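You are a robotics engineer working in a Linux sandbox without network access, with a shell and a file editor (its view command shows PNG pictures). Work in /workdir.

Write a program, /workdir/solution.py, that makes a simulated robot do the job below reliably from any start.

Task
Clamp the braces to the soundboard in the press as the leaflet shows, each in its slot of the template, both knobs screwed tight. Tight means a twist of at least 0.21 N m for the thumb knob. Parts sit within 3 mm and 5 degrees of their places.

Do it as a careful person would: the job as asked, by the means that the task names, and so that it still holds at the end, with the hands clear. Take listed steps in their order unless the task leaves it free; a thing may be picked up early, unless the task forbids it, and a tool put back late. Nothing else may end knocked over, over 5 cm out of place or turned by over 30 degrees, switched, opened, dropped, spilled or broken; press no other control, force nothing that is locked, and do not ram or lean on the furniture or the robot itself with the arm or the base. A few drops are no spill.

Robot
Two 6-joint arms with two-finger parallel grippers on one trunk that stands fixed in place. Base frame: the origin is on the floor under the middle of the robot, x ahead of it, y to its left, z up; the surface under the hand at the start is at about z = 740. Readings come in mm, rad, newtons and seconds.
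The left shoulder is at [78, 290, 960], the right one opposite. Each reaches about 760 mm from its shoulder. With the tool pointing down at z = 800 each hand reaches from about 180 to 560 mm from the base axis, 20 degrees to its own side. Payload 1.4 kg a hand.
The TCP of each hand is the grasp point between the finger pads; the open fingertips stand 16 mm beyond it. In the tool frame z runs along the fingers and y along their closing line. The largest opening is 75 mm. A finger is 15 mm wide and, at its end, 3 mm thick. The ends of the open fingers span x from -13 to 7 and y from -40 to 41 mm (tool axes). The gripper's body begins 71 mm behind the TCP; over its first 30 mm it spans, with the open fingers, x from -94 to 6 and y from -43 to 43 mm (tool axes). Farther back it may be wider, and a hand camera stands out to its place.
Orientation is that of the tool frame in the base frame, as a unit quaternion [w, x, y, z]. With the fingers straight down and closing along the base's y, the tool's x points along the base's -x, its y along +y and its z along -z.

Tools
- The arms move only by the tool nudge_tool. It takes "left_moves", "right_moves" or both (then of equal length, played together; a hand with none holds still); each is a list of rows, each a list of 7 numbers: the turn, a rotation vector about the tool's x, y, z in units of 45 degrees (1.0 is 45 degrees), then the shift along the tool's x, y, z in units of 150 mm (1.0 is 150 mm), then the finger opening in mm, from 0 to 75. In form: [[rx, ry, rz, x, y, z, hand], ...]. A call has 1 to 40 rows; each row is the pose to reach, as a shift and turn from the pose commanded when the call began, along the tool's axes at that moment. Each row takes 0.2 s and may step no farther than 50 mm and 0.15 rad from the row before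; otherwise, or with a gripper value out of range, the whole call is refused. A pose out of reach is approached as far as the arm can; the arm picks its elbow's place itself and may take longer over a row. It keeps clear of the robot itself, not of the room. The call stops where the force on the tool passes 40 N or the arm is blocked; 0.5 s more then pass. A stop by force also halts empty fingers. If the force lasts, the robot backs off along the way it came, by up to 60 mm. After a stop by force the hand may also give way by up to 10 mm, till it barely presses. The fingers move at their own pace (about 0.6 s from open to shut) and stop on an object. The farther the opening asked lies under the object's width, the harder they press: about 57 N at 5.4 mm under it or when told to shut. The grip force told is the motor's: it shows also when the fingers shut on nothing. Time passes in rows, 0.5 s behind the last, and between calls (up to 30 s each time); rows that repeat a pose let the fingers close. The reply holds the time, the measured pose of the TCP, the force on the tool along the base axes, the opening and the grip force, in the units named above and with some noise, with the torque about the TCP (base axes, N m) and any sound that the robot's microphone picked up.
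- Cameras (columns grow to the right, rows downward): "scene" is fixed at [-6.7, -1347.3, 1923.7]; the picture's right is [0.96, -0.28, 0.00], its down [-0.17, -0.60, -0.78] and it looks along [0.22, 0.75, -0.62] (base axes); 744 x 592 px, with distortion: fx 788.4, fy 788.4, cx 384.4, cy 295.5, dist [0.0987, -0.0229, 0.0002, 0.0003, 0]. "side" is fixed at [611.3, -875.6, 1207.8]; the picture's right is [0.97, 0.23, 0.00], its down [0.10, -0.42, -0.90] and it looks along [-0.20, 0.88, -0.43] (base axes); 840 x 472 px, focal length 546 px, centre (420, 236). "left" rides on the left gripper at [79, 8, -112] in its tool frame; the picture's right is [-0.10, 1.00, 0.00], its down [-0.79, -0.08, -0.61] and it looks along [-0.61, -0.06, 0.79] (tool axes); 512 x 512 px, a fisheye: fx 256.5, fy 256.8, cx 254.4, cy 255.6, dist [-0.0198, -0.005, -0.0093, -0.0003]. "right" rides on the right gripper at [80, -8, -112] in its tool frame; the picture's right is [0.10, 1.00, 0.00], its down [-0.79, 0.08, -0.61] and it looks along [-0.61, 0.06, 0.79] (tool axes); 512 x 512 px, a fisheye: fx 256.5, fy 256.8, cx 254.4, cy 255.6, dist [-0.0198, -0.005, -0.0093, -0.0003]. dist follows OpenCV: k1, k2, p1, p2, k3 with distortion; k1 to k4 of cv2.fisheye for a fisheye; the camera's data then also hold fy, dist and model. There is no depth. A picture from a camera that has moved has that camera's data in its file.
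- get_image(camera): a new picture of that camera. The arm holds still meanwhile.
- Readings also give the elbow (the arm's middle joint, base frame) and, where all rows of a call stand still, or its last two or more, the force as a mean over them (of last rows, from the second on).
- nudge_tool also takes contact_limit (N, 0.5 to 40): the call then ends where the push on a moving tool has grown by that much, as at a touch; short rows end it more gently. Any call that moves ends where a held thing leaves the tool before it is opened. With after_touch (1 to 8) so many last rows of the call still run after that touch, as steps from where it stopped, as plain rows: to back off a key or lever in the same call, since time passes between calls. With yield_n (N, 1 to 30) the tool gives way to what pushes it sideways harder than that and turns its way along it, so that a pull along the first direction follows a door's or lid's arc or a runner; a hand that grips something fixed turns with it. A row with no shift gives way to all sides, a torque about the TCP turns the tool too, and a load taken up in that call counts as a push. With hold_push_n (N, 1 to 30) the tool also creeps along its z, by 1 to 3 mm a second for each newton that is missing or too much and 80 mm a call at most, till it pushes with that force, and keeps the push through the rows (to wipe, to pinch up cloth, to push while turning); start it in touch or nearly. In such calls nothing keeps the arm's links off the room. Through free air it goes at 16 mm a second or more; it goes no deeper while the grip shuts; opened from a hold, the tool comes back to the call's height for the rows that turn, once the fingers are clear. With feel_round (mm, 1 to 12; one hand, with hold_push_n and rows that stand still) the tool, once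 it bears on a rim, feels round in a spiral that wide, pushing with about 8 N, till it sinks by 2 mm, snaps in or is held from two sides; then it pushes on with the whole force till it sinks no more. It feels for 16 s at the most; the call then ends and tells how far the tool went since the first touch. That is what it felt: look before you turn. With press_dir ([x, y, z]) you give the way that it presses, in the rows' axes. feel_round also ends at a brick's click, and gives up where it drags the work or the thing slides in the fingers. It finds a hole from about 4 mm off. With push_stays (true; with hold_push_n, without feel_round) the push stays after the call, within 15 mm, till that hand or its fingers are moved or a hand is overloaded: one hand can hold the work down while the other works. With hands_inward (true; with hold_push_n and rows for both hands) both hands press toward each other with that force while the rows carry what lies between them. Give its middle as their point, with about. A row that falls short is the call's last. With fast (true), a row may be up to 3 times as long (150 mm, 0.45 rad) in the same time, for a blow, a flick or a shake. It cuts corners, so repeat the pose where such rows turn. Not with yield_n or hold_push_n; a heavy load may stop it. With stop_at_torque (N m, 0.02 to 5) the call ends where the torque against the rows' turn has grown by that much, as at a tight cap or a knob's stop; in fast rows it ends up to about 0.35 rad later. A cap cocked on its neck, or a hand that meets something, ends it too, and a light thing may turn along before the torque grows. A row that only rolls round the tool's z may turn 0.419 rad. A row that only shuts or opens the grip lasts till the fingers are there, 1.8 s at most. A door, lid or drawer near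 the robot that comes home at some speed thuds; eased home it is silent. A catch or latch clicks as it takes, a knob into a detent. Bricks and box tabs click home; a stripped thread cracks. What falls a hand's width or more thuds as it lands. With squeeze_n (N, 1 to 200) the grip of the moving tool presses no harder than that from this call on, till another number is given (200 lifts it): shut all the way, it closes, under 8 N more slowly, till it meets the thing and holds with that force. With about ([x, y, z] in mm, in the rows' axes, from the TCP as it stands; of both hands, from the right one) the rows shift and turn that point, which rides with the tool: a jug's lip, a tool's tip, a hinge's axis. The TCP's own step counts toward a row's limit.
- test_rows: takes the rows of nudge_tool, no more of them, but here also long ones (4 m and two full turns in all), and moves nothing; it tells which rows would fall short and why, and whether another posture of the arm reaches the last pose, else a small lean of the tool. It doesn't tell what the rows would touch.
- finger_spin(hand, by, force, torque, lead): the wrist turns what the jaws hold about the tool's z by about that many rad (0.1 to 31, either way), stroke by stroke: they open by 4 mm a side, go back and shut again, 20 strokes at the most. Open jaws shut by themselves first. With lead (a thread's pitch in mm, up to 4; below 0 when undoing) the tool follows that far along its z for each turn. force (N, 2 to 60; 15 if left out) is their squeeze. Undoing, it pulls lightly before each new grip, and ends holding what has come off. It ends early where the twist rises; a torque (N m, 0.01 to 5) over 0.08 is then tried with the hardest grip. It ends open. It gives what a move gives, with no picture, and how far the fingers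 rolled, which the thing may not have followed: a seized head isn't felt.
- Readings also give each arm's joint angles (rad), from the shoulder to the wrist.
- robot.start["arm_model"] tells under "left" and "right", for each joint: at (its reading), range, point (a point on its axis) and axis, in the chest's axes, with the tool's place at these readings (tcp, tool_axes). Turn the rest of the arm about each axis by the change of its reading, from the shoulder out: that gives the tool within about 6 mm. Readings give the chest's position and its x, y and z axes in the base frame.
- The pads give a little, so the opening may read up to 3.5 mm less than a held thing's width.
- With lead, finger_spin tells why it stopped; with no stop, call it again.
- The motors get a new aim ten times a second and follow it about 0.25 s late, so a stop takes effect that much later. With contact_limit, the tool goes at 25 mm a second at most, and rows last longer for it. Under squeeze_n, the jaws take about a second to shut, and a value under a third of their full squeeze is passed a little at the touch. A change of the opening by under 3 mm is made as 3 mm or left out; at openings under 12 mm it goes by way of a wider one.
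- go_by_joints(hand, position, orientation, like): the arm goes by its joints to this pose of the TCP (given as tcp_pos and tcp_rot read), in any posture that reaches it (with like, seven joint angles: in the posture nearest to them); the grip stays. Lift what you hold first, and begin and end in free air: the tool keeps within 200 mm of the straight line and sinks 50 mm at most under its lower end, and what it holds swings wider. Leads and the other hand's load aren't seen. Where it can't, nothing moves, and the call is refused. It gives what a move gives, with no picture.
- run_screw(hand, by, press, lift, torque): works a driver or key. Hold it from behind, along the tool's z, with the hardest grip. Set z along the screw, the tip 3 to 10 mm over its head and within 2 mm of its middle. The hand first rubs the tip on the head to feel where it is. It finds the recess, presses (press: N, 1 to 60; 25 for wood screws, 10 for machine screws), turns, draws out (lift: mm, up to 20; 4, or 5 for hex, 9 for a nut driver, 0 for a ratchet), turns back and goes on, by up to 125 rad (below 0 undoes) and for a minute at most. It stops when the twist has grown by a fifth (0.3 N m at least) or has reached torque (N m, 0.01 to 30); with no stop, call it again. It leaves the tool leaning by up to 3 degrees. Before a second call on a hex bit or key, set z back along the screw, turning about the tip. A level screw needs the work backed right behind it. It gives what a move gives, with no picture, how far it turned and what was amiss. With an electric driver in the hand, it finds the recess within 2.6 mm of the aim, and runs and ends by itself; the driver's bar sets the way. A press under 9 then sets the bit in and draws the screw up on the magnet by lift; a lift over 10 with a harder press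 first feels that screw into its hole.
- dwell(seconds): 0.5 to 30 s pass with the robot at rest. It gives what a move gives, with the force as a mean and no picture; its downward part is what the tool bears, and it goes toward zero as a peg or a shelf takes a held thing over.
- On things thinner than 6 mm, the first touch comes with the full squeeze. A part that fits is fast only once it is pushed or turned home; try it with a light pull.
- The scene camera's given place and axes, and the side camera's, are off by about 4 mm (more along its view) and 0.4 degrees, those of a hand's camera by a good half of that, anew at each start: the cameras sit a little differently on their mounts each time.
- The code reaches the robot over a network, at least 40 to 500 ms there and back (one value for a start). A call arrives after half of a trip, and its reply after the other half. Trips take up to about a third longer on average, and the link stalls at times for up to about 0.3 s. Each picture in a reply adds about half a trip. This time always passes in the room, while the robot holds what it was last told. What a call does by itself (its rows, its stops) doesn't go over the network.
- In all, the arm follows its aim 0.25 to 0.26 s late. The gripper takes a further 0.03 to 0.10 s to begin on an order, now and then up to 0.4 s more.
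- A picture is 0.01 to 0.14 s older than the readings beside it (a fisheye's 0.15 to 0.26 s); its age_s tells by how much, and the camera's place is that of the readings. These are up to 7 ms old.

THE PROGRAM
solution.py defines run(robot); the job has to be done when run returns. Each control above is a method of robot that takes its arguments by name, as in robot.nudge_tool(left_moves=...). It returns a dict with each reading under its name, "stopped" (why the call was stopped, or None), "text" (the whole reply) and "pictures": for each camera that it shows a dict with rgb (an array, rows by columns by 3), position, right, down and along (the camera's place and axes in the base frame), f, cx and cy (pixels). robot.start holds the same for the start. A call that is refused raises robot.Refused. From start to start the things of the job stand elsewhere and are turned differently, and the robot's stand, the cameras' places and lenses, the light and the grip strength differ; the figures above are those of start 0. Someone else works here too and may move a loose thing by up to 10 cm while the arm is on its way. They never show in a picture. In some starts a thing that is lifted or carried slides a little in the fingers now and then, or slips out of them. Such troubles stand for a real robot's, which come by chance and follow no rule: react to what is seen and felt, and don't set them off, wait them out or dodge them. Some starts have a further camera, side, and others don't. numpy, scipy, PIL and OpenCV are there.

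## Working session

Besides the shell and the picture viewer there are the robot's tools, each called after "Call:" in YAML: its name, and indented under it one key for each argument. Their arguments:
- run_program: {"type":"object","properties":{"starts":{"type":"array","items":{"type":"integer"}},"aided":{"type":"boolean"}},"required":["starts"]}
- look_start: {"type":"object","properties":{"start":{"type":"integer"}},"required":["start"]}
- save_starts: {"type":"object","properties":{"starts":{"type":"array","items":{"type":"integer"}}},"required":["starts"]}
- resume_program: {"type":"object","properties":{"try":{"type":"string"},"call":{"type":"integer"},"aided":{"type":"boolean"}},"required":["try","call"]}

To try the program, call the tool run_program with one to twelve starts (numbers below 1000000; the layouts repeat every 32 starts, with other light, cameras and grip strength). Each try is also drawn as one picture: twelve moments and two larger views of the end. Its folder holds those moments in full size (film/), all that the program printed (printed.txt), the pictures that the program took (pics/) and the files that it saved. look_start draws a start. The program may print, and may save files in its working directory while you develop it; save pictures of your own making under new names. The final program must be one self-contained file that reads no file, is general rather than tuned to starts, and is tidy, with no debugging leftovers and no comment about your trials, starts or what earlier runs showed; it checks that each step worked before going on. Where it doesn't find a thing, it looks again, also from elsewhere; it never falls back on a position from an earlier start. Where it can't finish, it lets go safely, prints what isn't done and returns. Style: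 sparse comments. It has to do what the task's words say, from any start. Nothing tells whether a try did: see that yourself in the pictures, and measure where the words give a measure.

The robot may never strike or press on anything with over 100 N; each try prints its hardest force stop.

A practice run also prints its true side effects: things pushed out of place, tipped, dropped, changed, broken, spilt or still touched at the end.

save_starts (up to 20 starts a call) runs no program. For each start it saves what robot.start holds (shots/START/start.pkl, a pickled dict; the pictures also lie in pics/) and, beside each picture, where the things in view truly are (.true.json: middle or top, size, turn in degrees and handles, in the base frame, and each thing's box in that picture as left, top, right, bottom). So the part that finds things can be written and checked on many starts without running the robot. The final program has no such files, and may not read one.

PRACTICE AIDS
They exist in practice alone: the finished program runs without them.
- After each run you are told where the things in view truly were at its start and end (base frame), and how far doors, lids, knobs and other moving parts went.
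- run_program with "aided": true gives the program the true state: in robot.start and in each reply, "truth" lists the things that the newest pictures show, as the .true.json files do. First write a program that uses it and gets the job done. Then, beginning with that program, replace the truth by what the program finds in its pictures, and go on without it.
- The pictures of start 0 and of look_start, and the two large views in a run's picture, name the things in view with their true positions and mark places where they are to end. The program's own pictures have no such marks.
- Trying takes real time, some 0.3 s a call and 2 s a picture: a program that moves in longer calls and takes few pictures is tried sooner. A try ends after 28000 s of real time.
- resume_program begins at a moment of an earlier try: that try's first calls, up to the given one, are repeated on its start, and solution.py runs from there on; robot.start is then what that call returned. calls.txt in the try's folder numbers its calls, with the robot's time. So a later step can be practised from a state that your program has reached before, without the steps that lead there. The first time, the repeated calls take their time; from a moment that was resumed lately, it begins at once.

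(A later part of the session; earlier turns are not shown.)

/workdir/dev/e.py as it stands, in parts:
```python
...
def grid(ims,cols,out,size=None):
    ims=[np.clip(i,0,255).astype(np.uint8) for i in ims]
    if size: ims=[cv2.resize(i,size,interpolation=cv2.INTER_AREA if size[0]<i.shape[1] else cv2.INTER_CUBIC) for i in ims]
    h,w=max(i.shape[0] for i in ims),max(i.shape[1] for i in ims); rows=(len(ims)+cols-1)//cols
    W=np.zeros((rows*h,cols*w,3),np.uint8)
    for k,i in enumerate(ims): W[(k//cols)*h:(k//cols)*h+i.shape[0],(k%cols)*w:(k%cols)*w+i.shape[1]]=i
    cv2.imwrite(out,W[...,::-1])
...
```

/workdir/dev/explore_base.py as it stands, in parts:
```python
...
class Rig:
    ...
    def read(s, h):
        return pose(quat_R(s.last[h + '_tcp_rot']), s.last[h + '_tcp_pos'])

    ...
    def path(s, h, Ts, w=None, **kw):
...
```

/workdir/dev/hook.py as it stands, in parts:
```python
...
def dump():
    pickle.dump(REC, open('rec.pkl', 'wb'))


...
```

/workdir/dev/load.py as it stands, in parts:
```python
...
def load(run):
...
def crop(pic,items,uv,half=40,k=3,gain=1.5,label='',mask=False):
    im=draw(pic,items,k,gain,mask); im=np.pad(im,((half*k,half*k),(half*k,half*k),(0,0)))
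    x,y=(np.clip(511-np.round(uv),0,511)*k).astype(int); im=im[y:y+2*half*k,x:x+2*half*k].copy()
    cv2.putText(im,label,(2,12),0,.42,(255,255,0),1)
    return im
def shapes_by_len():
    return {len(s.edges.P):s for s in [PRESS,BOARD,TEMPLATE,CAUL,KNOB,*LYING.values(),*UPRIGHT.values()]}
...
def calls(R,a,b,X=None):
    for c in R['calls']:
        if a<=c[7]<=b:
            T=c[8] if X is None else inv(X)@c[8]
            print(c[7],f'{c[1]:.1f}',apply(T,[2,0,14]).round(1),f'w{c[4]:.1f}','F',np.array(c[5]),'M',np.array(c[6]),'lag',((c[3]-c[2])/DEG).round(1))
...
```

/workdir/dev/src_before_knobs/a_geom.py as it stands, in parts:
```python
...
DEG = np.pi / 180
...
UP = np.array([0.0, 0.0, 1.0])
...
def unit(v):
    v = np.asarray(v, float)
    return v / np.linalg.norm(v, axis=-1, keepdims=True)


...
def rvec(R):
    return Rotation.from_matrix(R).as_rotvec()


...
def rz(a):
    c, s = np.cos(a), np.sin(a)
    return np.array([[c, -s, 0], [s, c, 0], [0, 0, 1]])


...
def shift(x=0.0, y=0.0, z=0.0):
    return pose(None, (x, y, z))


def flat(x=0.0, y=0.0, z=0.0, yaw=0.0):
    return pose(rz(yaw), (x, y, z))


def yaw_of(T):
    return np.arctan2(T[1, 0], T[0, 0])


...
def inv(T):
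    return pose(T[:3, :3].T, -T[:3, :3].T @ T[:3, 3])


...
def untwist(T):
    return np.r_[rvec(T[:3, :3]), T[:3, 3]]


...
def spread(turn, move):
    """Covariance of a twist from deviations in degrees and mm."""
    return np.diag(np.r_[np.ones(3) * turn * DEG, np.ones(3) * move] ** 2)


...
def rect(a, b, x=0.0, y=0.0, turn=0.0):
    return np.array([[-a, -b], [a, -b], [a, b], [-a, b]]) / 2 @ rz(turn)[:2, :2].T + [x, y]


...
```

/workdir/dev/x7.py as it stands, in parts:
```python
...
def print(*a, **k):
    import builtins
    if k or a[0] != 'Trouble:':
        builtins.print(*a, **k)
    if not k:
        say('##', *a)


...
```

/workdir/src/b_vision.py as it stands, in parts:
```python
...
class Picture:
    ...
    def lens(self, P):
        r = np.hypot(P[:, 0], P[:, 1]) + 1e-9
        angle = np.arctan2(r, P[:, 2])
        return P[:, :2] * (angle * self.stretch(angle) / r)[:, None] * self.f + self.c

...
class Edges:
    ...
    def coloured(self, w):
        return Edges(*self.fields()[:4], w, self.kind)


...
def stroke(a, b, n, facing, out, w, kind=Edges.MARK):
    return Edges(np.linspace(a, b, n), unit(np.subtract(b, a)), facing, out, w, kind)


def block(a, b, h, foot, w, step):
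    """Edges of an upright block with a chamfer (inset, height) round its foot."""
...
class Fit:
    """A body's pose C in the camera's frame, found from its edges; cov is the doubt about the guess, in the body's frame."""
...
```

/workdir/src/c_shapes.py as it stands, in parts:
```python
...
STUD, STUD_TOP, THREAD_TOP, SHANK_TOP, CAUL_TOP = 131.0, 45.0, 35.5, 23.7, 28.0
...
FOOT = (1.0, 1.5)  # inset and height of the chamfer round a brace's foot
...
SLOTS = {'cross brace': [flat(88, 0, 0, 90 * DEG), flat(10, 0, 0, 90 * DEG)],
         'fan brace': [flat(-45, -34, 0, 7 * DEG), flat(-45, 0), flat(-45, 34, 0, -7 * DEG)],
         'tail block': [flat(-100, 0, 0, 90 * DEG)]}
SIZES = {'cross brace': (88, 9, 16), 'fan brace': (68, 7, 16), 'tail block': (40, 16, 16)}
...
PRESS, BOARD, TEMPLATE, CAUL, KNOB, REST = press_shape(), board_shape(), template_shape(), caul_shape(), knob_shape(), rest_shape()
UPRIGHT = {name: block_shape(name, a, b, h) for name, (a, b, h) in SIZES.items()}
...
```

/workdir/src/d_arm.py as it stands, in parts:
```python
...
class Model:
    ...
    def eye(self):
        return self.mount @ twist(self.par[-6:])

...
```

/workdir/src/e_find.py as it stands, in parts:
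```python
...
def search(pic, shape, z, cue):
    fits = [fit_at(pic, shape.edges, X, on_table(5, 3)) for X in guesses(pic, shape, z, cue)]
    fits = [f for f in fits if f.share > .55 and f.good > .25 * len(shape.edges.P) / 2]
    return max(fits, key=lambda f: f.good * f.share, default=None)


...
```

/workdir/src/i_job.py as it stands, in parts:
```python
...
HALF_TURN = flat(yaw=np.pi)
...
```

View /tmp/v.png

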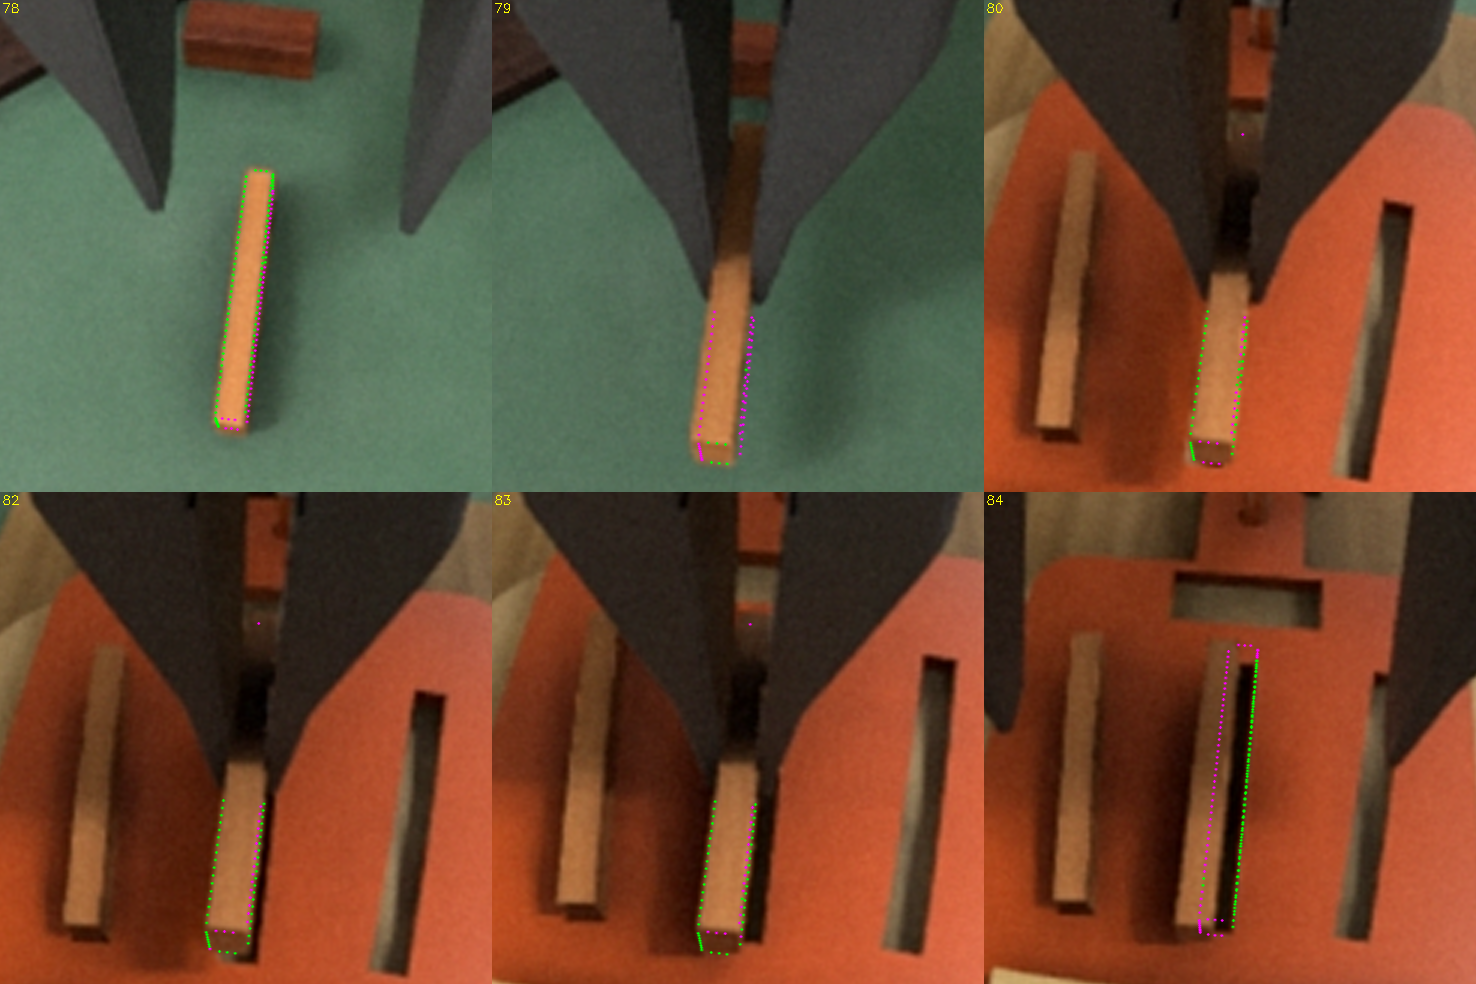

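```bash
cd /workdir; cat > /tmp/a.py <<'E'
exec(open('/workdir/dev/load.py').read())
R,get=load('031_start25')
S=UPRIGHT['fan brace']
for i in (77,78):
    pic=get(i)
    for f in pic.meta['fits']:
        if f['E']==314:
            G=pic.T@f['guess']; X=pic.T@f['C']
            print(i,round(f['share'],2),'guess',G[:3,3],'fit',X[:3,3],'tilt',(rvec(X[:3,:3]@rz(-yaw_of(X)))/DEG),'sd',np.sqrt(np.diag(f['cov']))/[DEG,DEG,DEG,1,1,1],'eye',inv(f['C'])[:3,3])
pic=get(78); f=pic.meta['fits'][0]
for dz in (-9,-6,-3,0,3,6):
    C=f['C'].copy(); eye=inv(C)[:3,3]; C=C@shift(*(eye/eye[2]*dz))
    g=Fit(pic,S.edges,C,f['cov'],3); print(dz,round(g.share,2),g.good,(pic.T@g.C)[:3,3],np.sqrt(np.diag(g.cov))/[DEG,DEG,DEG,1,1,1])
calls(R,284,292)
ims=[crop(pic,it,pic.lens(f['C'][None,:3,3])[0]+[0,10],60,8,1.4) for it in ([],[(S.edges,f['C'])])]
grid([i[:,330:630] for i in ims],2,'/tmp/v.png')
E
python3 /tmp/a.py
```

```text
77 0.94 guess [ 429.82 -646.9   740.  ] fit [ 429.27 -646.7   741.11] tilt [-0.16 -0.    0.  ] sd [0.26 0.38 2.02 3.22 2.42 2.09] eye [ -1.6   88.12 194.26]
78 0.71 guess [ 429.27 -646.7   741.11] fit [ 424.14 -643.21  737.47] tilt [0.49 0.11 0.  ] sd [0.29 0.37 1.05 3.17 2.49 2.03] eye [-65.28 -12.89 199.19]
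-9 0.96 151 [ 424.82 -641.01  727.46] [0.23 0.32 0.18 0.47 0.16 1.61]
-6 0.91 143 [ 424.66 -641.67  730.64] [0.23 0.32 0.17 0.48 0.16 1.61]
-3 0.83 130 [ 424.58 -642.13  733.39] [0.23 0.32 0.17 0.46 0.16 1.59]
0 0.8 126 [ 424.48 -642.52  735.92] [0.22 0.29 0.17 0.43 0.13 1.08]
3 0.81 127 [ 424.09 -643.11  737.43] [0.22 0.3  0.18 0.54 0.13 1.2 ]
6 0.79 124 [ 423.52 -644.02  739.69] [0.23 0.31 0.19 0.68 0.15 1.4 ]
285 469.9 [ 432.3 -648.4  800.5] w47.1 F [-2.   2.2  0. ] M [ 0.02 -0.01 -0.04] lag [-6.5 -0.9 -6.8 -7.3 -4.7 86.3]
287 472.5 [ 423.9 -643.4  759.4] w21.3 F [-3.3  2.4 -0.1] M [ 0.01 -0.02 -0.01] lag [ 0.2 -1.5 -5.1  5.3  0.6 -0.2]
288 474.2 [ 426.1 -645.4  749.8] w21.3 F [ 3.  -2.4 -0.8] M [0.03 0.01 0.04] lag [ 0.  -1.4 -0.2  1.5  0.1  0.1]
289 475.6 [ 424.1 -642.6  748.6] w21.3 F [-0.8  0.9  0.5] M [-0.03 -0.01  0.01] lag [ 0.3 -0.4  0.6 -1.   1.1  0.3]
290 476.6 [ 424.7 -642.5  748.6] w6.1 F [ 0.9 -0.9 -0.5] M [0.03 0.02 0.01] lag [-0.1 -0.3 -0.  -0.3 -0.   0. ]
291 478.8 [ 424.8 -642.8  772.4] w6.1 F [ 0.7 -0.3 -1.5] M [ 0.    0.01 -0.02] lag [-0.   1.6  1.7 -3.8  0.   0.1]
```

View /tmp/v.png

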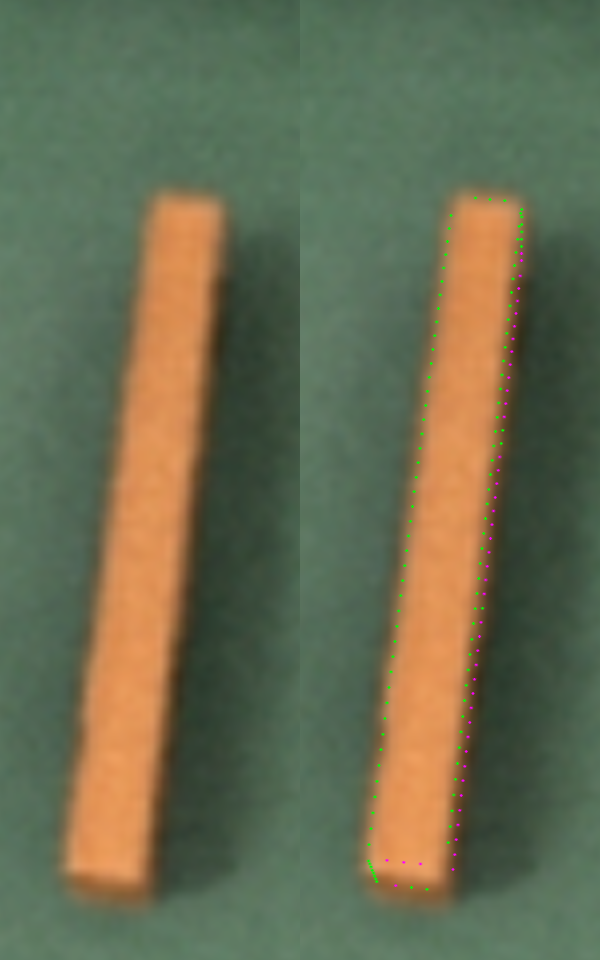

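```bash
cd /workdir; f(){ awk "/$2/{p=1} p{print} /$3/{if(p)exit}" runs/031_start$1/log.txt | grep -v mend | cut -c1-${4:-200}; }; echo 8; f 8 "done cross brace 2" "left" | awk 'NR<16 || /##|scan|again|put/' | head -32; echo 4;  f 4 "done fan brace 1" "does not go" | head -14; echo 10; f 10 "done putting on the left" "no knob" 150 | head -9
```

```text
8
[386s c195 p51] done cross brace 2 real 294
[389s c197 p52] scan [ 500 -250] ['fan 16@706,-221 0.75', 'fan 16@727,-415 0.70']
[393s c199 p53] scan [ 370. -462.] ['fan 16@371,-460 0.87', 'tail16@641,-330 0.69']
[413s c207 p55] took @374,-455 lean 0 fan brace right tilt 35 [ 0.    0.   13.01] span 68.0 width 67.0 calls 8
[422s c211 p56]    keys [-0.47 -0.57  6.27 -0.47 -0.02  5.84] shares [0.84, 0.92]
[425s c213 p57]    keys [ 0.8  -1.55  0.33  0.81 -1.07 -0.33] shares [0.7, 0.7, 0.96]
[428s c214 p57]    sound [ 0.01 -0.08 -0.77]
[453s c232 p61]    keys [-0.81  1.96 12.62 -0.81  1.39 12.  ] shares [0.98, 0.9]
[475s c237 p61]    rub False [-0.2  1.   8.3]: [-1.  -2.3  6.1] [-0.7  6.1  7. ] [-0.4 -3.9  5.4] [-0.7  9.5  7.1]
[480s c240 p62]    keys [-0.56  0.42  3.31 -0.56  0.14  3.59] shares [0.65, 0.63, 0.91]
[482s c242 p63]    keys [-0.67  0.12  1.17 -0.67 -0.15  1.45] shares [0.59, 0.58, 0.95]
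[485s c243 p63]    sound [-3.08  0.31  5.71]
[490s c248 p65]    keys [-0.67  0.69 10.37 -0.67  1.35 11.21] shares [0.6, 0.63, 0.96]
[509s c253 p65]    rub False [-0.4  0.3  7.5]: [-0.6 -0.1  8.1] [0.2 4.3 6.4] [-1.4 -2.5  8.1] [0.1 6.8 6.9]
[516s c257 p66]    keys [-0.46  0.3   4.55 -0.46  0.55  3.84] shares [0.55, 0.6, 0.93]
[719s c352 p87] ## Trouble: the fan brace does not go in
[739s c361 p87] put [  -0.      0.     -3.08  370.58 -459.69  739.36]
[743s c363 p88] scan [ 371. -460.] ['fan 16@371,-445 0.79', 'tail16@638,-331 0.71']
[743s c363 p88] again fan brace [  -0.      0.     -3.08  370.58 -459.69  739.36] [([719, -224, 748], -127, 0), ([388, -446, 748], -178, 19), ([738, -417, 748], -175, 0)]
[746s c365 p89] scan [ 371. -445.] ['fan 16@370,-448 0.53']
[755s c367 p90] ## Trouble: the fan brace is not where it was
[764s c372 p91] scan [ 370. -448.] ['tail16@639,-333 0.72', 'fan 16@370,-446 0.72']
[764s c372 p91] again fan brace [  -0.     -0.01   -3.09  370.05 -447.53  740.84] [([719, -224, 748], -127, 0), ([388, -446, 748], -178, 19), ([738, -417, 748], -175, 0)]
[767s c374 p92] scan [ 370. -446.] ['fan 16@371,-445 0.87', 'fan 16@706,-220 0.75']
[776s c376 p93] ## Trouble: the fan brace is not where it was
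[786s c381 p94] scan [ 371. -445.] ['fan 16@370,-447 0.57']
[786s c381 p94] again fan brace [  -0.      0.     -3.1   370.53 -444.96  739.81] [([719, -224, 748], -127, 0), ([388, -446, 748], -178, 19), ([738, -417, 748], -175, 0)]
[790s c383 p95] scan [ 670 -250] ['fan 16@704,-226 0.83', 'fan 16@725,-421 0.76', 'tail16@639,-336 0.76']
[793s c385 p96] scan [ 670 -500] ['fan 16@727,-416 0.86']
[795s c387 p97] scan [ 500 -500] ['fan 16@371,-445 0.79', 'fan 7@326,-696 0.47']
[798s c389 p98] scan [ 371. -445.] ['fan 16@371,-445 0.84']
[807s c391 p99] ## Trouble: the fan brace is not where it was
4
[991s c528 p128] done fan brace 1 real 942
[995s c530 p129] scan [ 546. -308.] ['fan 16@547,-304 0.91', 'tail16@757,-243 0.53']
[1018s c540 p131] took @545,-313 lean 0 fan brace right tilt 40 [ 0.    0.   13.25] span 68.0 width 66.9 calls 10
[1025s c543 p132]    keys [-0.05  0.12  2.31 -0.04  0.17  3.4 ] shares [0.64, 0.6, 0.95]
[1028s c545 p133]    keys [-0.72  0.96 -1.24 -0.71  1.3  -0.4 ] shares [0.47, 0.9, 0.94]
[1030s c546 p133]    sound [ 2.24 -0.14 -2.58]
[1047s c560 p137]    keys [ 0.35 -1.65 11.71  0.35 -1.84 12.71] shares [0.47, 0.48, 0.9]
[1066s c565 p137]    rub True [-0.4 -0.8  8.2]: [0.9 0.  8.1] [ 0.5 -6.2  8.3] [0.7 2.7 6.5] [-1.6  0.   1.6]
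[1092s c572 p137]    rub False [-1.6  0.   1.6]: [0.9 1.5 1.5] [-1.4 -0.1  1.7] [-1.5  0.2  1.6] [-0.6  0.4  1.5] [-0.5  0.9  1.6] [-1.6  0.3  1.8] [-0.1  1.   1.3]
[1092s c573 p138]    keys [-0.52  0.37  6.43 -0.52  0.41  6.39] shares [0.38, 0.94, 0.94]
[1099s c577 p139]    keys [0.23 1.06 5.15 0.24 0.87 3.98] shares [0.02, 0.94, 0.95]
[1101s c579 p140]    keys [0.53 1.77 2.62 0.54 1.59 1.81] shares [0.91, 0.95]
[1104s c580 p140]    sound [0.91 0.21 7.28]
[1110s c585 p142]    keys [ 0.6  -1.42 11.28  0.6  -1.16 10.67] shares [0.8, 0.95]
10
[889s c436 p112] done putting on the left knob real 828
[894s c438 p113] scan [540. 575.] ['knob17@540,573 0.67']
[908s c446 p115] took @533,574 lean 0 knob left tilt 30 [ 0.    0.   10.23] span 30 width 28.2 calls 8
[911s c447 p115] ## Trouble: the left arm was stopped: stopped in row 7 (left hand): the held thing left the tool; the commanded pose is now the measu
[919s c452 p116] scan [599. 416.] []
[919s c452 p116] again knob [  0.03   0.01  -2.73 598.92 415.7  815.45] [([638, 521, 754], -95, 90), ([485, 221, 808], 178, 0)]
[922s c454 p117] scan [330 500] []
[927s c456 p118] scan [330  50] []
[930s c458 p119] scan [500  50] []
```

```bash
cd /workdir; cat > /tmp/a.py <<'E'
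exec(open('/workdir/dev/load.py').read())
ims=[]
for run,ids in (('031_start4',(131,133,137,138)),('031_start8',(55,57,62,65))):
    R,get=load(run); uv=None
    for i in ids:
        pic=get(i); F=[f for f in pic.meta['fits'] if f['E']==314]
        if uv is None: uv=pic.lens(F[0]['C'][None,:3,3])[0]
        ims.append(crop(pic,[(UPRIGHT['fan brace'].edges[::3].coloured((0,0,0)),F[0]['C'])],uv,90,4,1.5)[190:470].copy())
        cv2.putText(ims[-1],f'{run} {i}',(2,14),0,.5,(255,255,0),1)
grid([ims[k] for k in (0,4,1,5,2,6,3,7)],2,'/tmp/v.png')
E
python3 /tmp/a.py
```

```text
(no output)
```

View /tmp/v.png

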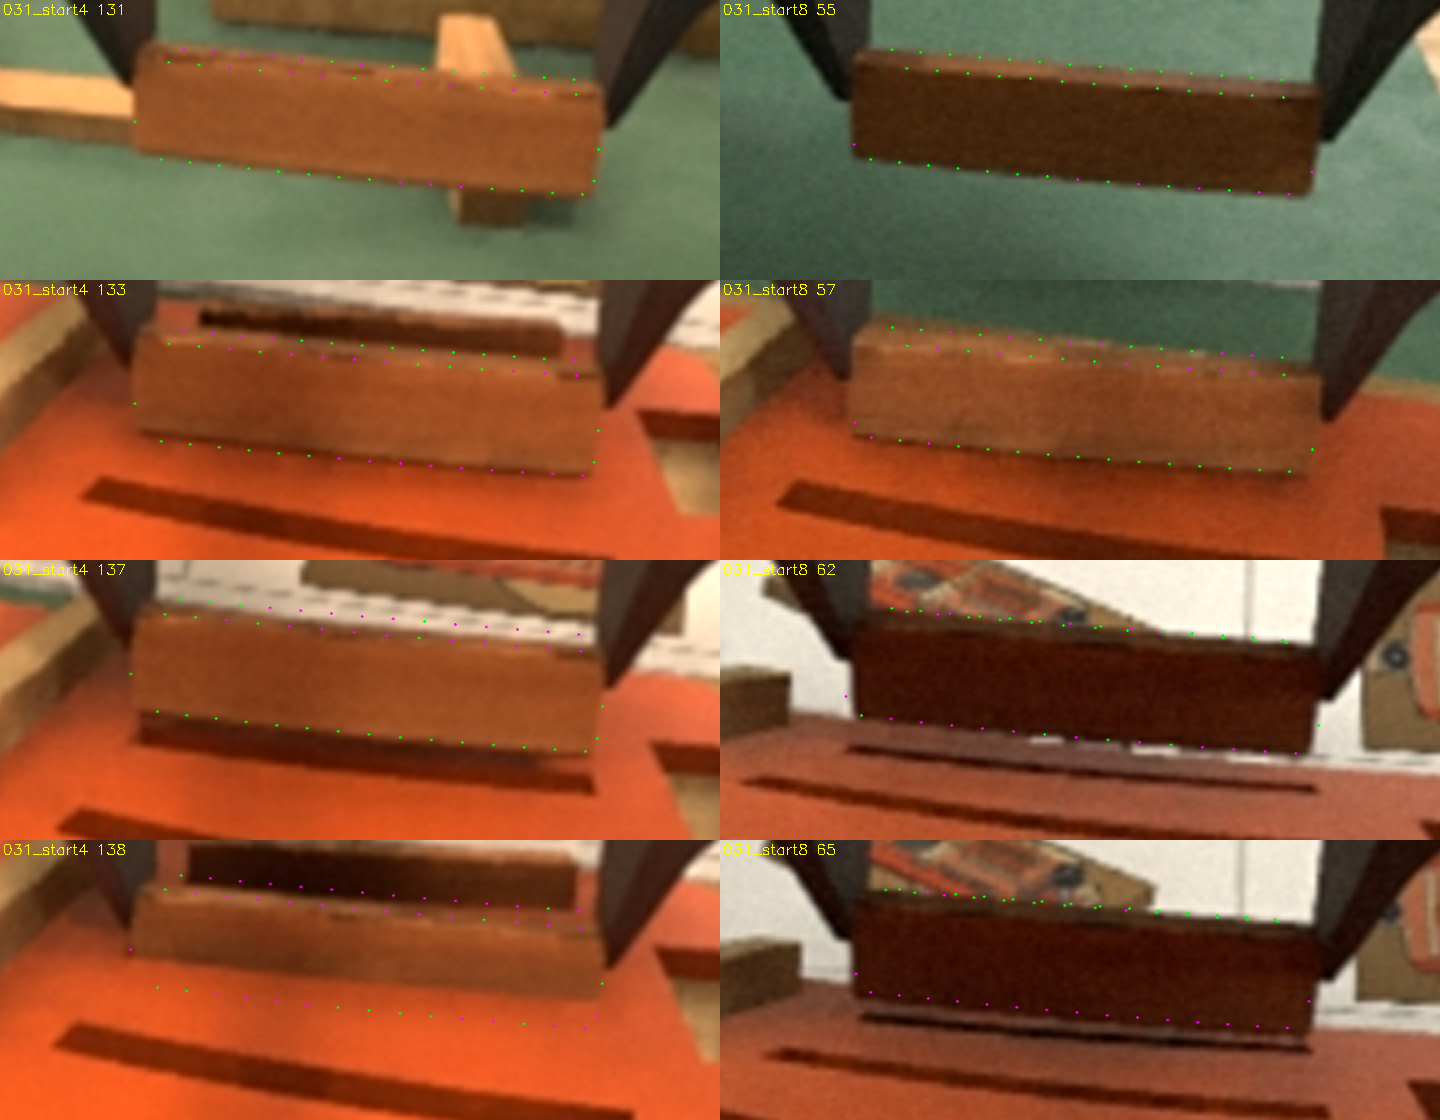

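```bash
cd /workdir; cat > /tmp/a.py <<'E'
exec(open('/workdir/dev/load.py').read())
S=shapes_by_len(); n=0
for run in sorted(glob.glob('runs/0[123]*_start*')):
    run=run[5:]
    if not os.path.exists(f'runs/{run}/rec.pkl') or run<'019': continue
    R=pickle.load(open(f'runs/{run}/rec.pkl','rb')); ref=None
    held={s['call']:s['held'] for s in R.get('sends',[])}
    for i,m in enumerate(R['pics']):
        h=next((held[c] for c in range(m['call'],m['call']-4,-1) if c in held),None)
        if not m['fits'] or h is None or m['width']>72: ref=None; continue
        F=[f for f in m['fits'] if f['E']==m['fits'][0]['E']]; f=max(F,key=lambda f:f['share']); X=m['eye']@f['C']
        if ref is None: ref=(X,0,m['eye']@F[0]['guess']); 
        elif ref[1]==0:
            n+=1
            d=untwist(shift(z=-12)@X@inv(ref[0])@shift(z=12))/[DEG,DEG,DEG,1,1,1]; d0=untwist(shift(z=-12)@ref[0]@inv(ref[2])@shift(z=12))/[DEG,DEG,DEG,1,1,1]
            down=-(m['T']@inv(m['eye']))[2,:3]
            if h in ('soundboard','template','caul','knob') and (np.abs(d).max()>1.0 or np.abs(d0).max()>2.6): print(run,i,h,round(f['share'],2),'lift',d0.round(1),'carry',d.round(1),'down',down.round(1))
            ref=(X,1)
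print(n)
E
python3 /tmp/a.py; grep -h "left the tool\|slipped" runs/0[23]*/log.txt | cut -c1-120
```

```text
022_start1 19 soundboard 0.98 lift [-0.1  1.  -0.7 -0.7  0.3  0.5] carry [ 0.2 -1.   0.1  1.5  0.2 -0.6] down [ 0.5 -0.   0.9]
022_start10 17 soundboard 0.99 lift [ 0.4  0.   5.5  0.2 -0.2 -0.1] carry [ 0.1  0.   0.1 -0.   0.1 -0. ] down [0.1 0.  1. ]
022_start12 19 soundboard 0.98 lift [-0.1  0.2 -0.4 -0.1  0.7  0.1] carry [ 0.2 -1.   0.2  1.1  0.  -0.1] down [ 0.4 -0.   0.9]
022_start15 19 soundboard 0.9 lift [-1.1  0.6 -2.7 -1.1  0.7 -0. ] carry [-0.1 -0.4 -0.2  0.9  0.1 -0.2] down [0.2 0.  1. ]
022_start16 19 soundboard 0.85 lift [-0.3  0.5 -0.3 -1.7  0.1  1.4] carry [-0.3 -0.7 -0.7  1.5  0.1 -0.4] down [0.4 0.  0.9]
022_start2 17 soundboard 0.99 lift [ 0.4  0.1  5.5 -0.4 -0.2  0.1] carry [ 0.   0.  -0.   0.   0.1 -0.1] down [0.1 0.  1. ]
022_start7 140 knob 0.68 lift [-0.1  5.4  0.1  2.3  0.  -0.4] carry [-0.  -3.3 -0.1 -0.2  0.1  2.2] down [0.8 0.  0.6]
022_start9 19 soundboard 0.9 lift [-0.3  0.4 -1.5 -1.3  0.4 -0.1] carry [-0.1 -0.5 -0.4  1.2 -0.  -0.3] down [ 0.3 -0.   1. ]
024_start10 17 soundboard 0.98 lift [ 0.5  0.1  5.6  0.3 -0.1 -0.1] carry [ 0.2  0.   0.1  0.   0.1 -0.1] down [ 0.1 -0.   1. ]
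024_start12 21 soundboard 0.99 lift [-0.4  0.  -1.  -0.4  0.9  0.5] carry [ 0.2 -1.   0.1  1.1  0.  -0.1] down [ 0.4 -0.   0.9]
024_start16 19 soundboard 0.81 lift [-0.1 -0.  -1.  -0.4  0.6  0.8] carry [-0.2 -0.6 -0.6  1.3 -0.1 -0.3] down [ 0.4 -0.   0.9]
024_start2 17 soundboard 0.99 lift [ 0.4 -0.1  4.9 -0.7 -0.2  0.1] carry [ 0.1  0.   0.1  0.   0.  -0.1] down [0.1 0.  1. ]
024_start5 19 soundboard 0.97 lift [ 0.2  0.5  0.5 -0.3 -0.6  0.6] carry [-2.6  0.9  1.5  1.6  0.3  1.7] down [0.5 0.  0.9]
024_start8 19 soundboard 0.97 lift [-0.2  0.3 -0.1 -1.2  1.4  0.7] carry [ 0.3 -1.   0.1  1.4  0.2 -0.3] down [ 0.5 -0.   0.9]
025_start16 19 soundboard 0.84 lift [ 0.1  0.6  0.1 -1.8  0.4  0.8] carry [-0.3 -0.6 -0.6  1.3  0.  -0.4] down [ 0.4 -0.   0.9]
031_start10 17 soundboard 0.99 lift [ 0.2  0.1  5.1 -0.8 -0.2  0. ] carry [ 0.1  0.   0.1  0.   0.  -0.1] down [ 0.1 -0.   1. ]
031_start11 19 soundboard 0.84 lift [-0.2  1.2  0.7 -1.8  1.7 -0.4] carry [ 0.4 -0.4 -0.4  1.7 -0.8  0.7] down [0.8 0.  0.6]
031_start12 19 soundboard 0.98 lift [ 0.3  0.3  1.3 -1.6  0.5  1. ] carry [ 0.2 -1.1  0.1  1.1 -0.  -0. ] down [0.4 0.  0.9]
031_start12 138 knob 0.79 lift [-0.   5.3  0.   2.5  0.2  2.1] carry [ 0.  -7.8 -0.  -1.2  0.  -0.8] down [0.8 0.  0.6]
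031_start13 133 soundboard 0.95 lift [-0.6  0.8  0.8 -0.3  0.8  0.6] carry [ 0.5 -0.2  0.1  1.7 -0.1 -0.5] down [0.6 0.  0.8]
031_start13 269 caul 0.68 lift [-0.1  0.   0.3  1.6  0.3 -1.7] carry [-0.   4.2 -0.1  3.4 -0.   0.9] down [ 0.8 -0.   0.6]
031_start16 19 soundboard 0.96 lift [-0.7  0.5 -1.2 -1.1  0.4  1.4] carry [ 0.3 -0.8 -0.   1.3  0.5 -0.2] down [ 0.4 -0.   0.9]
031_start16 166 knob 0.72 lift [-0.1  4.8  0.2  2.1  0.   1.8] carry [-0.  -6.2  0.  -1.1 -0.  -0.8] down [0.8 0.  0.6]
031_start2 17 soundboard 1.0 lift [ 0.4  0.1  5.1 -0.7 -0.4  0.2] carry [ 0.1  0.   0.   0.   0.1 -0. ] down [0.1 0.  1. ]
031_start25 143 caul 0.3 lift [ 0.2 -2.3  0.3 -0.5 -0.1 -2.5] carry [ 0.   0.2  0.   1.8  0.  -2.2] down [-0.2 -0.   1. ]
031_start25 184 caul 0.73 lift [ 0.1 -0.3  0.1  0.5 -0.1 -0.1] carry [-0.1  0.5 -0.   0.   0.2  1.1] down [-0.2 -0.   1. ]
031_start8 19 soundboard 0.97 lift [-0.   0.3 -1.4 -1.1  1.4  1. ] carry [ 0.3 -0.9  0.   1.4  0.4 -0.4] down [ 0.5 -0.   0.9]
218
[1584s c796 p21] ## Trouble: the left arm was stopped: stopped in row 20 (left hand): the held thing left the tool; the 
[1604s c805 p22] ## Trouble: the left arm was stopped: stopped in row 23 (left hand): the held thing left the tool; the 
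[1624s c813 p23] ## Trouble: the left arm was stopped: stopped in row 21 (left hand): the held thing left the tool; the 
[1644s c821 p24] ## Trouble: the left arm was stopped: stopped in row 24 (left hand): the held thing left the tool; the 
[1665s c830 p25] ## Trouble: the left arm was stopped: stopped in row 24 (left hand): the held thing left the tool; the 
[1685s c838 p26] ## Trouble: the left arm was stopped: stopped in row 24 (left hand): the held thing left the tool; the 
[154s c82 p21] ## Trouble: the left arm was stopped: stopped in row 7 (left hand): the held thing left the tool; the com
[86s c46 p15] ## Trouble: the left arm was stopped: stopped in row 7 (left hand): the held thing left the tool; the comm
[911s c447 p115] ## Trouble: the left arm was stopped: stopped in row 7 (left hand): the held thing left the tool; the c
```

```bash
cd /workdir; cat > dev/gt.py <<'E'
exec(open('/workdir/dev/load.py').read())
import re
def samples(pattern):
    out=[]
    for run in sorted(glob.glob('runs/'+pattern)):
        run=run[5:]
        if not os.path.exists(f'runs/{run}/rec.pkl'): continue
        R,get=load(run); L=open(f'runs/{run}/log.txt').read().split('\n'); took=None
        for k,l in enumerate(L):
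            m=re.match(r'\[(\d+)s c(\d+) p(\d+)\] +(\w+) (.*)',l)
            if not m: continue
            c,p,w,rest=int(m[2]),int(m[3]),m[4],m[5]
            if w=='took': took=(c,p,rest)
            if w=='keys': keys=p
            if w=='proud' and took and not re.search('soundboard|template|caul',rest):
                name=next(n for n in [*SIZES,'knob'] if n in rest); shape=UPRIGHT.get(name,KNOB)
                ok=not re.search(r', (77[5-9]|78\d)\]',rest)
                if ok:
                    fin=R['pics'][keys]; Cb=fin['fits'][-1]['C']; Ch=R['pics'][took[1]]['fits'][0]['C']
                    seats=[Cb@s@h for s in SLOTS[name] for h in (np.eye(4),HALF_TURN)] if name!='knob' else [Cb@flat(x,0,THREAD_TOP,a*15*DEG) for x in (STUD,-STUD) for a in range(24)]
                    Ct=min(seats,key=lambda C:np.linalg.norm(untwist(inv(Ch)@C)*[30,30,30,1,1,1]))
                    Xh=fin['eye']@Ct
                    cs=[x for x in R['calls'] if x[0]==fin['hand'] and took[0]-5<=x[7]<=took[0]]
                    Tg=next(b[8] for a,b in zip(cs,cs[1:]) if b[4]<a[4]-3)
                    out.append(dict(run=run,shape=shape,sight=get(took[1]-1),first=get(took[1]),final=get(keys),Xh=Xh,Tg=Tg,X=Tg@Xh,tilt=int(re.search(r'tilt (-?\d+)',took[2])[1]),span=float(re.search(r'span ([\d.]+)',took[2])[1])))
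                took=None
    return out
def depth(s,C):
    Ct=inv(s['sight'].T)@s['X']; return np.linalg.norm(C[:3,3])-np.linalg.norm(Ct[:3,3])
E
cat > /tmp/a.py <<'E'
exec(open('/workdir/dev/gt.py').read())
S=samples('031*')+samples('026*')+samples('029*')
for name in [*SIZES,'knob']:
    print(name,' '.join(f"{s['run'][9:]}/{s['tilt']}{'e' if s['span']>35 else ''}:{depth(s,s['sight'].meta['fits'][0]['C']):.1f}({s['X'][2,3]-740:.0f})" for s in S if s['shape'].name==name))
for s in S: s['shape']=s['shape'].name
pickle.dump([{k:(v.__dict__ if isinstance(v,Picture) else v) for k,v in s.items()} for s in S],open('/tmp/gt.pkl','wb'))
E
python3 /tmp/a.py
```

```text
cross brace 10/25:1.6(1) 10/35:1.1(2) 12/25:1.1(1) 12/20:0.6(-0) 13/30:2.0(1) 13/35:1.8(-0) 16/25:0.1(1) 16/30:2.6(2) 19/35:3.0(0) 19/25:1.5(1) 2/0:0.5(0) 2/30:1.8(-1) 20/15:1.3(-1) 20/25:1.2(-1) 25/30:1.6(-1) 25/20:2.8(0) 4/30:0.7(1) 4/35:1.2(0) 5/20:0.5(0) 8/30:1.6(0) 8/35:1.9(-1) 24/30:0.9(2) 24/25:1.7(3)
fan brace 10/30e:1.0(1) 10/25:3.0(1) 10/25:2.1(0) 12/-5:0.9(0) 12/15:1.4(-0) 12/20:2.0(1) 13/40e:3.8(4) 13/45e:1.8(-0) 13/30:2.3(1) 16/30e:-0.2(1) 16/30:2.9(0) 16/20:1.6(1) 19/30e:0.9(2) 19/30:1.0(1) 19/30:2.3(1) 2/25e:1.7(1) 2/25:1.9(1) 2/20:2.6(1) 20/25e:-0.0(1) 25/25e:-1.0(-0) 4/45e:1.8(2) 4/40e:1.6(1) 4/50:3.1(-1) 5/35e:1.7(2) 5/35e:0.3(-0) 5/20:2.0(0) 24/25e:4.1(2) 24/20:0.4(-0) 24/15:2.2(1) 24/15:0.3(0)
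tail block 10/25e:-0.1(-0) 12/20:0.1(3) 13/25:1.5(2) 16/45:-0.1(2) 19/20:1.0(-0) 2/15e:0.9(2) 25/20:1.0(2) 5/40:0.8(1) 24/25e:-0.6(3)
knob 10/20:1.1(5) 12/25:-1.5(1) 12/50:0.2(-1) 13/30:-0.4(1) 13/30:-0.3(1) 16/20:-0.6(2) 16/50:-0.1(1) 19/25:-1.2(0) 19/20:0.3(1) 2/0:0.7(4) 2/35:1.4(1)
```

```bash
cd /workdir; cat > /tmp/m.py <<'E'
exec(open('/workdir/dev/gt.py').read())
S=pickle.load(open('/tmp/gt.pkl','rb'))
def P(d):
    p=object.__new__(Picture); p.__dict__.update(d); return p
for s in S:
    for k in ('sight','first','final'): s[k]=P(s[k])
R,get=load('031_start25'); odd=get(78)
def block2(a,b,h,foot,w,long,short,i,j,e):
    a-=2*e; edges=[]
    for (dx,dy),length,half,step in (((1,0),b,a/2,short),((-1,0),b,a/2,short),((0,1),a,b/2,long),((0,-1),a,b/2,long)):
        out,along=np.array([dx,dy,0.]),np.array([-dy,dx,0.])
        slope=unit(out*foot[1]-UP*foot[0])
        for inset,z,n1,n2,kind in ((foot[0],0,-UP,slope,0),(0,foot[1],slope,out,0),(i,h-j,UP,out,1)):
            reach=along*(length/2-1.2-inset); mid=out*(half-inset)+UP*z
            edges.append(stroke(mid-reach,mid+reach,max(3,int(length/step)),n1,n2,w,kind))
    for x,y in rect(a,b):
        edges.append(stroke((x,y,foot[1]+1.2),(x,y,h-1.5),max(2,int(h/1.5)-2),(np.sign(x),0,0),(0,np.sign(y),0),w,0))
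    return sum(edges[1:],edges[0])
def test(make,starts=(0,),verbose=False,fitter=None):
    out=[]
    for name in SIZES:
        E=make(*SIZES[name]); errs=[]; sh=[]
        for s in S:
            if s['shape']!=name: continue
            f=s['sight'].meta['fits'][0]
            g=(fitter or Fit)(s['sight'],E,f['guess'],f['cov']); errs.append(depth(s,g.C)); sh.append(g.share)
        out.append(f'{np.mean(errs):5.2f}±{np.std(errs):.2f} max {np.abs(errs).max():.1f} sh {np.mean(sh):.2f}/{np.min(sh):.2f}')
        if verbose: print(np.round(errs,1))
    f=odd.meta['fits'][0]; g=(fitter or Fit)(odd,make(*SIZES['fan brace']),f['guess'],f['cov'])
    return ' | '.join(out)+f' | odd {(odd.T@g.C)[2,3]:.1f} {g.share:.2f}'
hue=(1,-.55,-.1)
E
cat > /tmp/a.py <<'E'
exec(open('/tmp/m.py').read())
print('old',test(lambda a,b,h:block(a,b,h-.2,FOOT,hue,1.5)))
for long,short in ((1.5,1.5),(3,.8),(5,.7)):
  for i,j,e in ((0,.2,0),(.25,.25,0),(.25,.25,.2),(.1,.5,.2)):
    print(long,short,i,j,e,test(lambda a,b,h:block2(a,b,h,FOOT,hue,long,short,i,j,e)))
E
python3 /tmp/a.py
```

```text
old  1.44±0.73 max 3.0 sh 0.96/0.84 |  1.65±1.16 max 4.3 sh 0.92/0.62 |  0.50±0.66 max 1.5 sh 0.89/0.63 | odd 737.5 0.71
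1.5 1.5 0 0.2 0  1.18±0.76 max 2.8 sh 0.96/0.86 |  1.58±1.13 max 4.4 sh 0.92/0.64 |  0.48±0.61 max 1.4 sh 0.89/0.63 | odd 737.2 0.71
1.5 1.5 0.25 0.25 0  0.13±0.85 max 2.2 sh 0.92/0.74 |  0.95±1.21 max 3.6 sh 0.91/0.56 | -1.05±0.82 max 2.3 sh 0.91/0.64 | odd 738.3 0.76
1.5 1.5 0.25 0.25 0.2  0.10±1.07 max 2.9 sh 0.91/0.72 |  0.91±1.46 max 3.9 sh 0.89/0.57 | -1.17±1.39 max 3.2 sh 0.88/0.57 | odd 738.9 0.72
1.5 1.5 0.1 0.5 0.2  0.48±0.92 max 2.2 sh 0.95/0.81 |  0.96±1.46 max 3.8 sh 0.92/0.65 | -0.39±1.18 max 2.6 sh 0.87/0.56 | odd 738.5 0.69
3 0.8 0 0.2 0  0.60±0.62 max 1.7 sh 0.96/0.86 |  0.86±1.09 max 3.8 sh 0.91/0.64 |  0.14±0.63 max 1.2 sh 0.90/0.69 | odd 740.3 0.70
3 0.8 0.25 0.25 0 -0.01±0.68 max 1.3 sh 0.92/0.80 |  0.36±1.28 max 3.6 sh 0.91/0.61 | -1.22±0.81 max 2.6 sh 0.92/0.72 | odd 739.3 0.66
3 0.8 0.25 0.25 0.2 -0.26±0.73 max 1.8 sh 0.92/0.81 |  0.15±1.42 max 4.0 sh 0.89/0.58 | -1.37±1.81 max 3.4 sh 0.87/0.49 | odd 738.1 0.78
3 0.8 0.1 0.5 0.2 -0.11±0.74 max 1.9 sh 0.94/0.84 |  0.33±1.44 max 3.4 sh 0.91/0.59 | -1.06±0.96 max 2.6 sh 0.85/0.71 | odd 738.1 0.72
5 0.7 0 0.2 0  0.43±0.66 max 1.4 sh 0.96/0.81 |  0.55±0.98 max 2.3 sh 0.92/0.64 |  0.09±0.68 max 1.2 sh 0.89/0.71 | odd 741.2 0.74
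5 0.7 0.25 0.25 0 -0.00±0.67 max 1.2 sh 0.93/0.79 |  0.18±1.30 max 3.4 sh 0.91/0.61 | -1.18±0.84 max 2.7 sh 0.90/0.74 | odd 739.7 0.64
5 0.7 0.25 0.25 0.2 -0.28±0.72 max 1.7 sh 0.92/0.82 | -0.24±1.56 max 4.2 sh 0.90/0.53 | -1.27±1.95 max 3.5 sh 0.86/0.46 | odd 738.0 0.81
5 0.7 0.1 0.5 0.2 -0.26±0.67 max 1.9 sh 0.94/0.76 | -0.19±1.43 max 3.1 sh 0.91/0.49 | -1.11±1.06 max 2.6 sh 0.84/0.71 | odd 739.5 0.62
```

```bash
cd /workdir; cat > /tmp/a.py <<'E'
exec(open('/tmp/m.py').read())
def loose(z):
    return lambda pic,E,g,cov: Fit(pic,E,g,cov+spread(0,np.array([0,0,z])))
def twice(z):
    def f(pic,E,g,cov):
        a=Fit(pic,E,g,cov); r=np.r_[0,0,0,unit(inv(a.C)[:3,3])]
        return Fit(pic,E,a.C,a.cov*2+z**2*np.outer(r,r),4)
    return f
for long,short in ((5,.7),(7,.6)):
  for i,j,e in ((0,.2,0),(.1,.2,0),(.1,.1,-.1)):
    for nm,ft in (('plain',None),('loose',loose(2.5)),('twice',twice(3))):
        print(long,short,i,j,e,nm,test(lambda a,b,h:block2(a,b,h,FOOT,hue,long,short,i,j,e),fitter=ft))
E
python3 /tmp/a.py
```

```text
5 0.7 0 0.2 0 plain  0.43±0.66 max 1.4 sh 0.96/0.81 |  0.55±0.98 max 2.3 sh 0.92/0.64 |  0.09±0.68 max 1.2 sh 0.89/0.71 | odd 741.2 0.74
5 0.7 0 0.2 0 loose  0.15±0.96 max 2.2 sh 0.96/0.82 |  0.24±1.06 max 2.5 sh 0.92/0.61 | -0.70±1.25 max 2.6 sh 0.92/0.74 | odd 741.4 0.74
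5 0.7 0 0.2 0 twice  0.47±0.84 max 1.7 sh 0.96/0.82 |  0.31±1.05 max 2.4 sh 0.92/0.63 | -0.64±1.38 max 2.5 sh 0.92/0.74 | odd 741.6 0.74
5 0.7 0.1 0.2 0 plain  0.23±0.67 max 1.2 sh 0.95/0.81 |  0.37±1.06 max 2.5 sh 0.92/0.61 | -0.47±0.69 max 1.6 sh 0.92/0.74 | odd 741.5 0.74
5 0.7 0.1 0.2 0 loose -0.15±0.99 max 2.5 sh 0.95/0.81 | -0.08±1.09 max 2.4 sh 0.93/0.63 | -1.38±1.16 max 3.3 sh 0.93/0.74 | odd 741.8 0.74
5 0.7 0.1 0.2 0 twice  0.18±0.83 max 1.8 sh 0.96/0.81 |  0.10±1.15 max 2.5 sh 0.93/0.61 | -1.44±1.30 max 3.3 sh 0.92/0.74 | odd 742.0 0.74
5 0.7 0.1 0.1 -0.1 plain  0.54±0.72 max 1.6 sh 0.95/0.81 |  0.70±0.99 max 2.5 sh 0.92/0.61 |  0.00±0.73 max 1.3 sh 0.93/0.74 | odd 741.0 0.74
5 0.7 0.1 0.1 -0.1 loose  0.32±1.01 max 2.1 sh 0.95/0.81 |  0.49±1.09 max 2.8 sh 0.93/0.63 | -0.62±1.19 max 2.6 sh 0.93/0.74 | odd 741.2 0.74
5 0.7 0.1 0.1 -0.1 twice  0.61±0.86 max 1.9 sh 0.96/0.81 |  0.57±1.08 max 2.8 sh 0.93/0.63 | -0.65±1.34 max 2.7 sh 0.92/0.74 | odd 741.3 0.74
7 0.6 0 0.2 0 plain  0.37±0.69 max 1.4 sh 0.96/0.76 |  0.46±0.99 max 2.3 sh 0.93/0.63 | -0.03±0.74 max 1.2 sh 0.90/0.75 | odd 741.4 0.75
7 0.6 0 0.2 0 loose  0.12±0.97 max 2.3 sh 0.96/0.77 |  0.21±1.07 max 2.4 sh 0.93/0.62 | -0.86±1.34 max 3.0 sh 0.92/0.77 | odd 741.5 0.74
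7 0.6 0 0.2 0 twice  0.44±0.85 max 1.8 sh 0.96/0.76 |  0.29±1.06 max 2.4 sh 0.93/0.63 | -0.72±1.44 max 2.7 sh 0.92/0.77 | odd 741.8 0.72
7 0.6 0.1 0.2 0 plain  0.18±0.71 max 1.4 sh 0.95/0.76 |  0.33±1.06 max 2.4 sh 0.92/0.62 | -0.55±0.75 max 1.8 sh 0.92/0.77 | odd 741.7 0.76
7 0.6 0.1 0.2 0 loose -0.14±1.00 max 2.6 sh 0.95/0.76 | -0.10±1.10 max 2.5 sh 0.93/0.63 | -1.46±1.24 max 3.6 sh 0.93/0.77 | odd 742.0 0.75
7 0.6 0.1 0.2 0 twice  0.21±0.83 max 1.8 sh 0.95/0.76 |  0.09±1.16 max 2.5 sh 0.93/0.63 | -1.41±1.38 max 3.5 sh 0.93/0.77 | odd 742.2 0.76
7 0.6 0.1 0.1 -0.1 plain  0.52±0.74 max 1.6 sh 0.95/0.76 |  0.66±1.00 max 2.5 sh 0.93/0.63 | -0.02±0.78 max 1.5 sh 0.93/0.77 | odd 741.3 0.75
7 0.6 0.1 0.1 -0.1 loose  0.33±1.02 max 2.2 sh 0.95/0.76 |  0.48±1.10 max 2.8 sh 0.93/0.63 | -0.66±1.24 max 2.8 sh 0.93/0.77 | odd 741.4 0.75
7 0.6 0.1 0.1 -0.1 twice  0.64±0.87 max 2.0 sh 0.95/0.76 |  0.57±1.09 max 2.7 sh 0.93/0.63 | -0.61±1.40 max 2.8 sh 0.93/0.77 | odd 741.5 0.78
```

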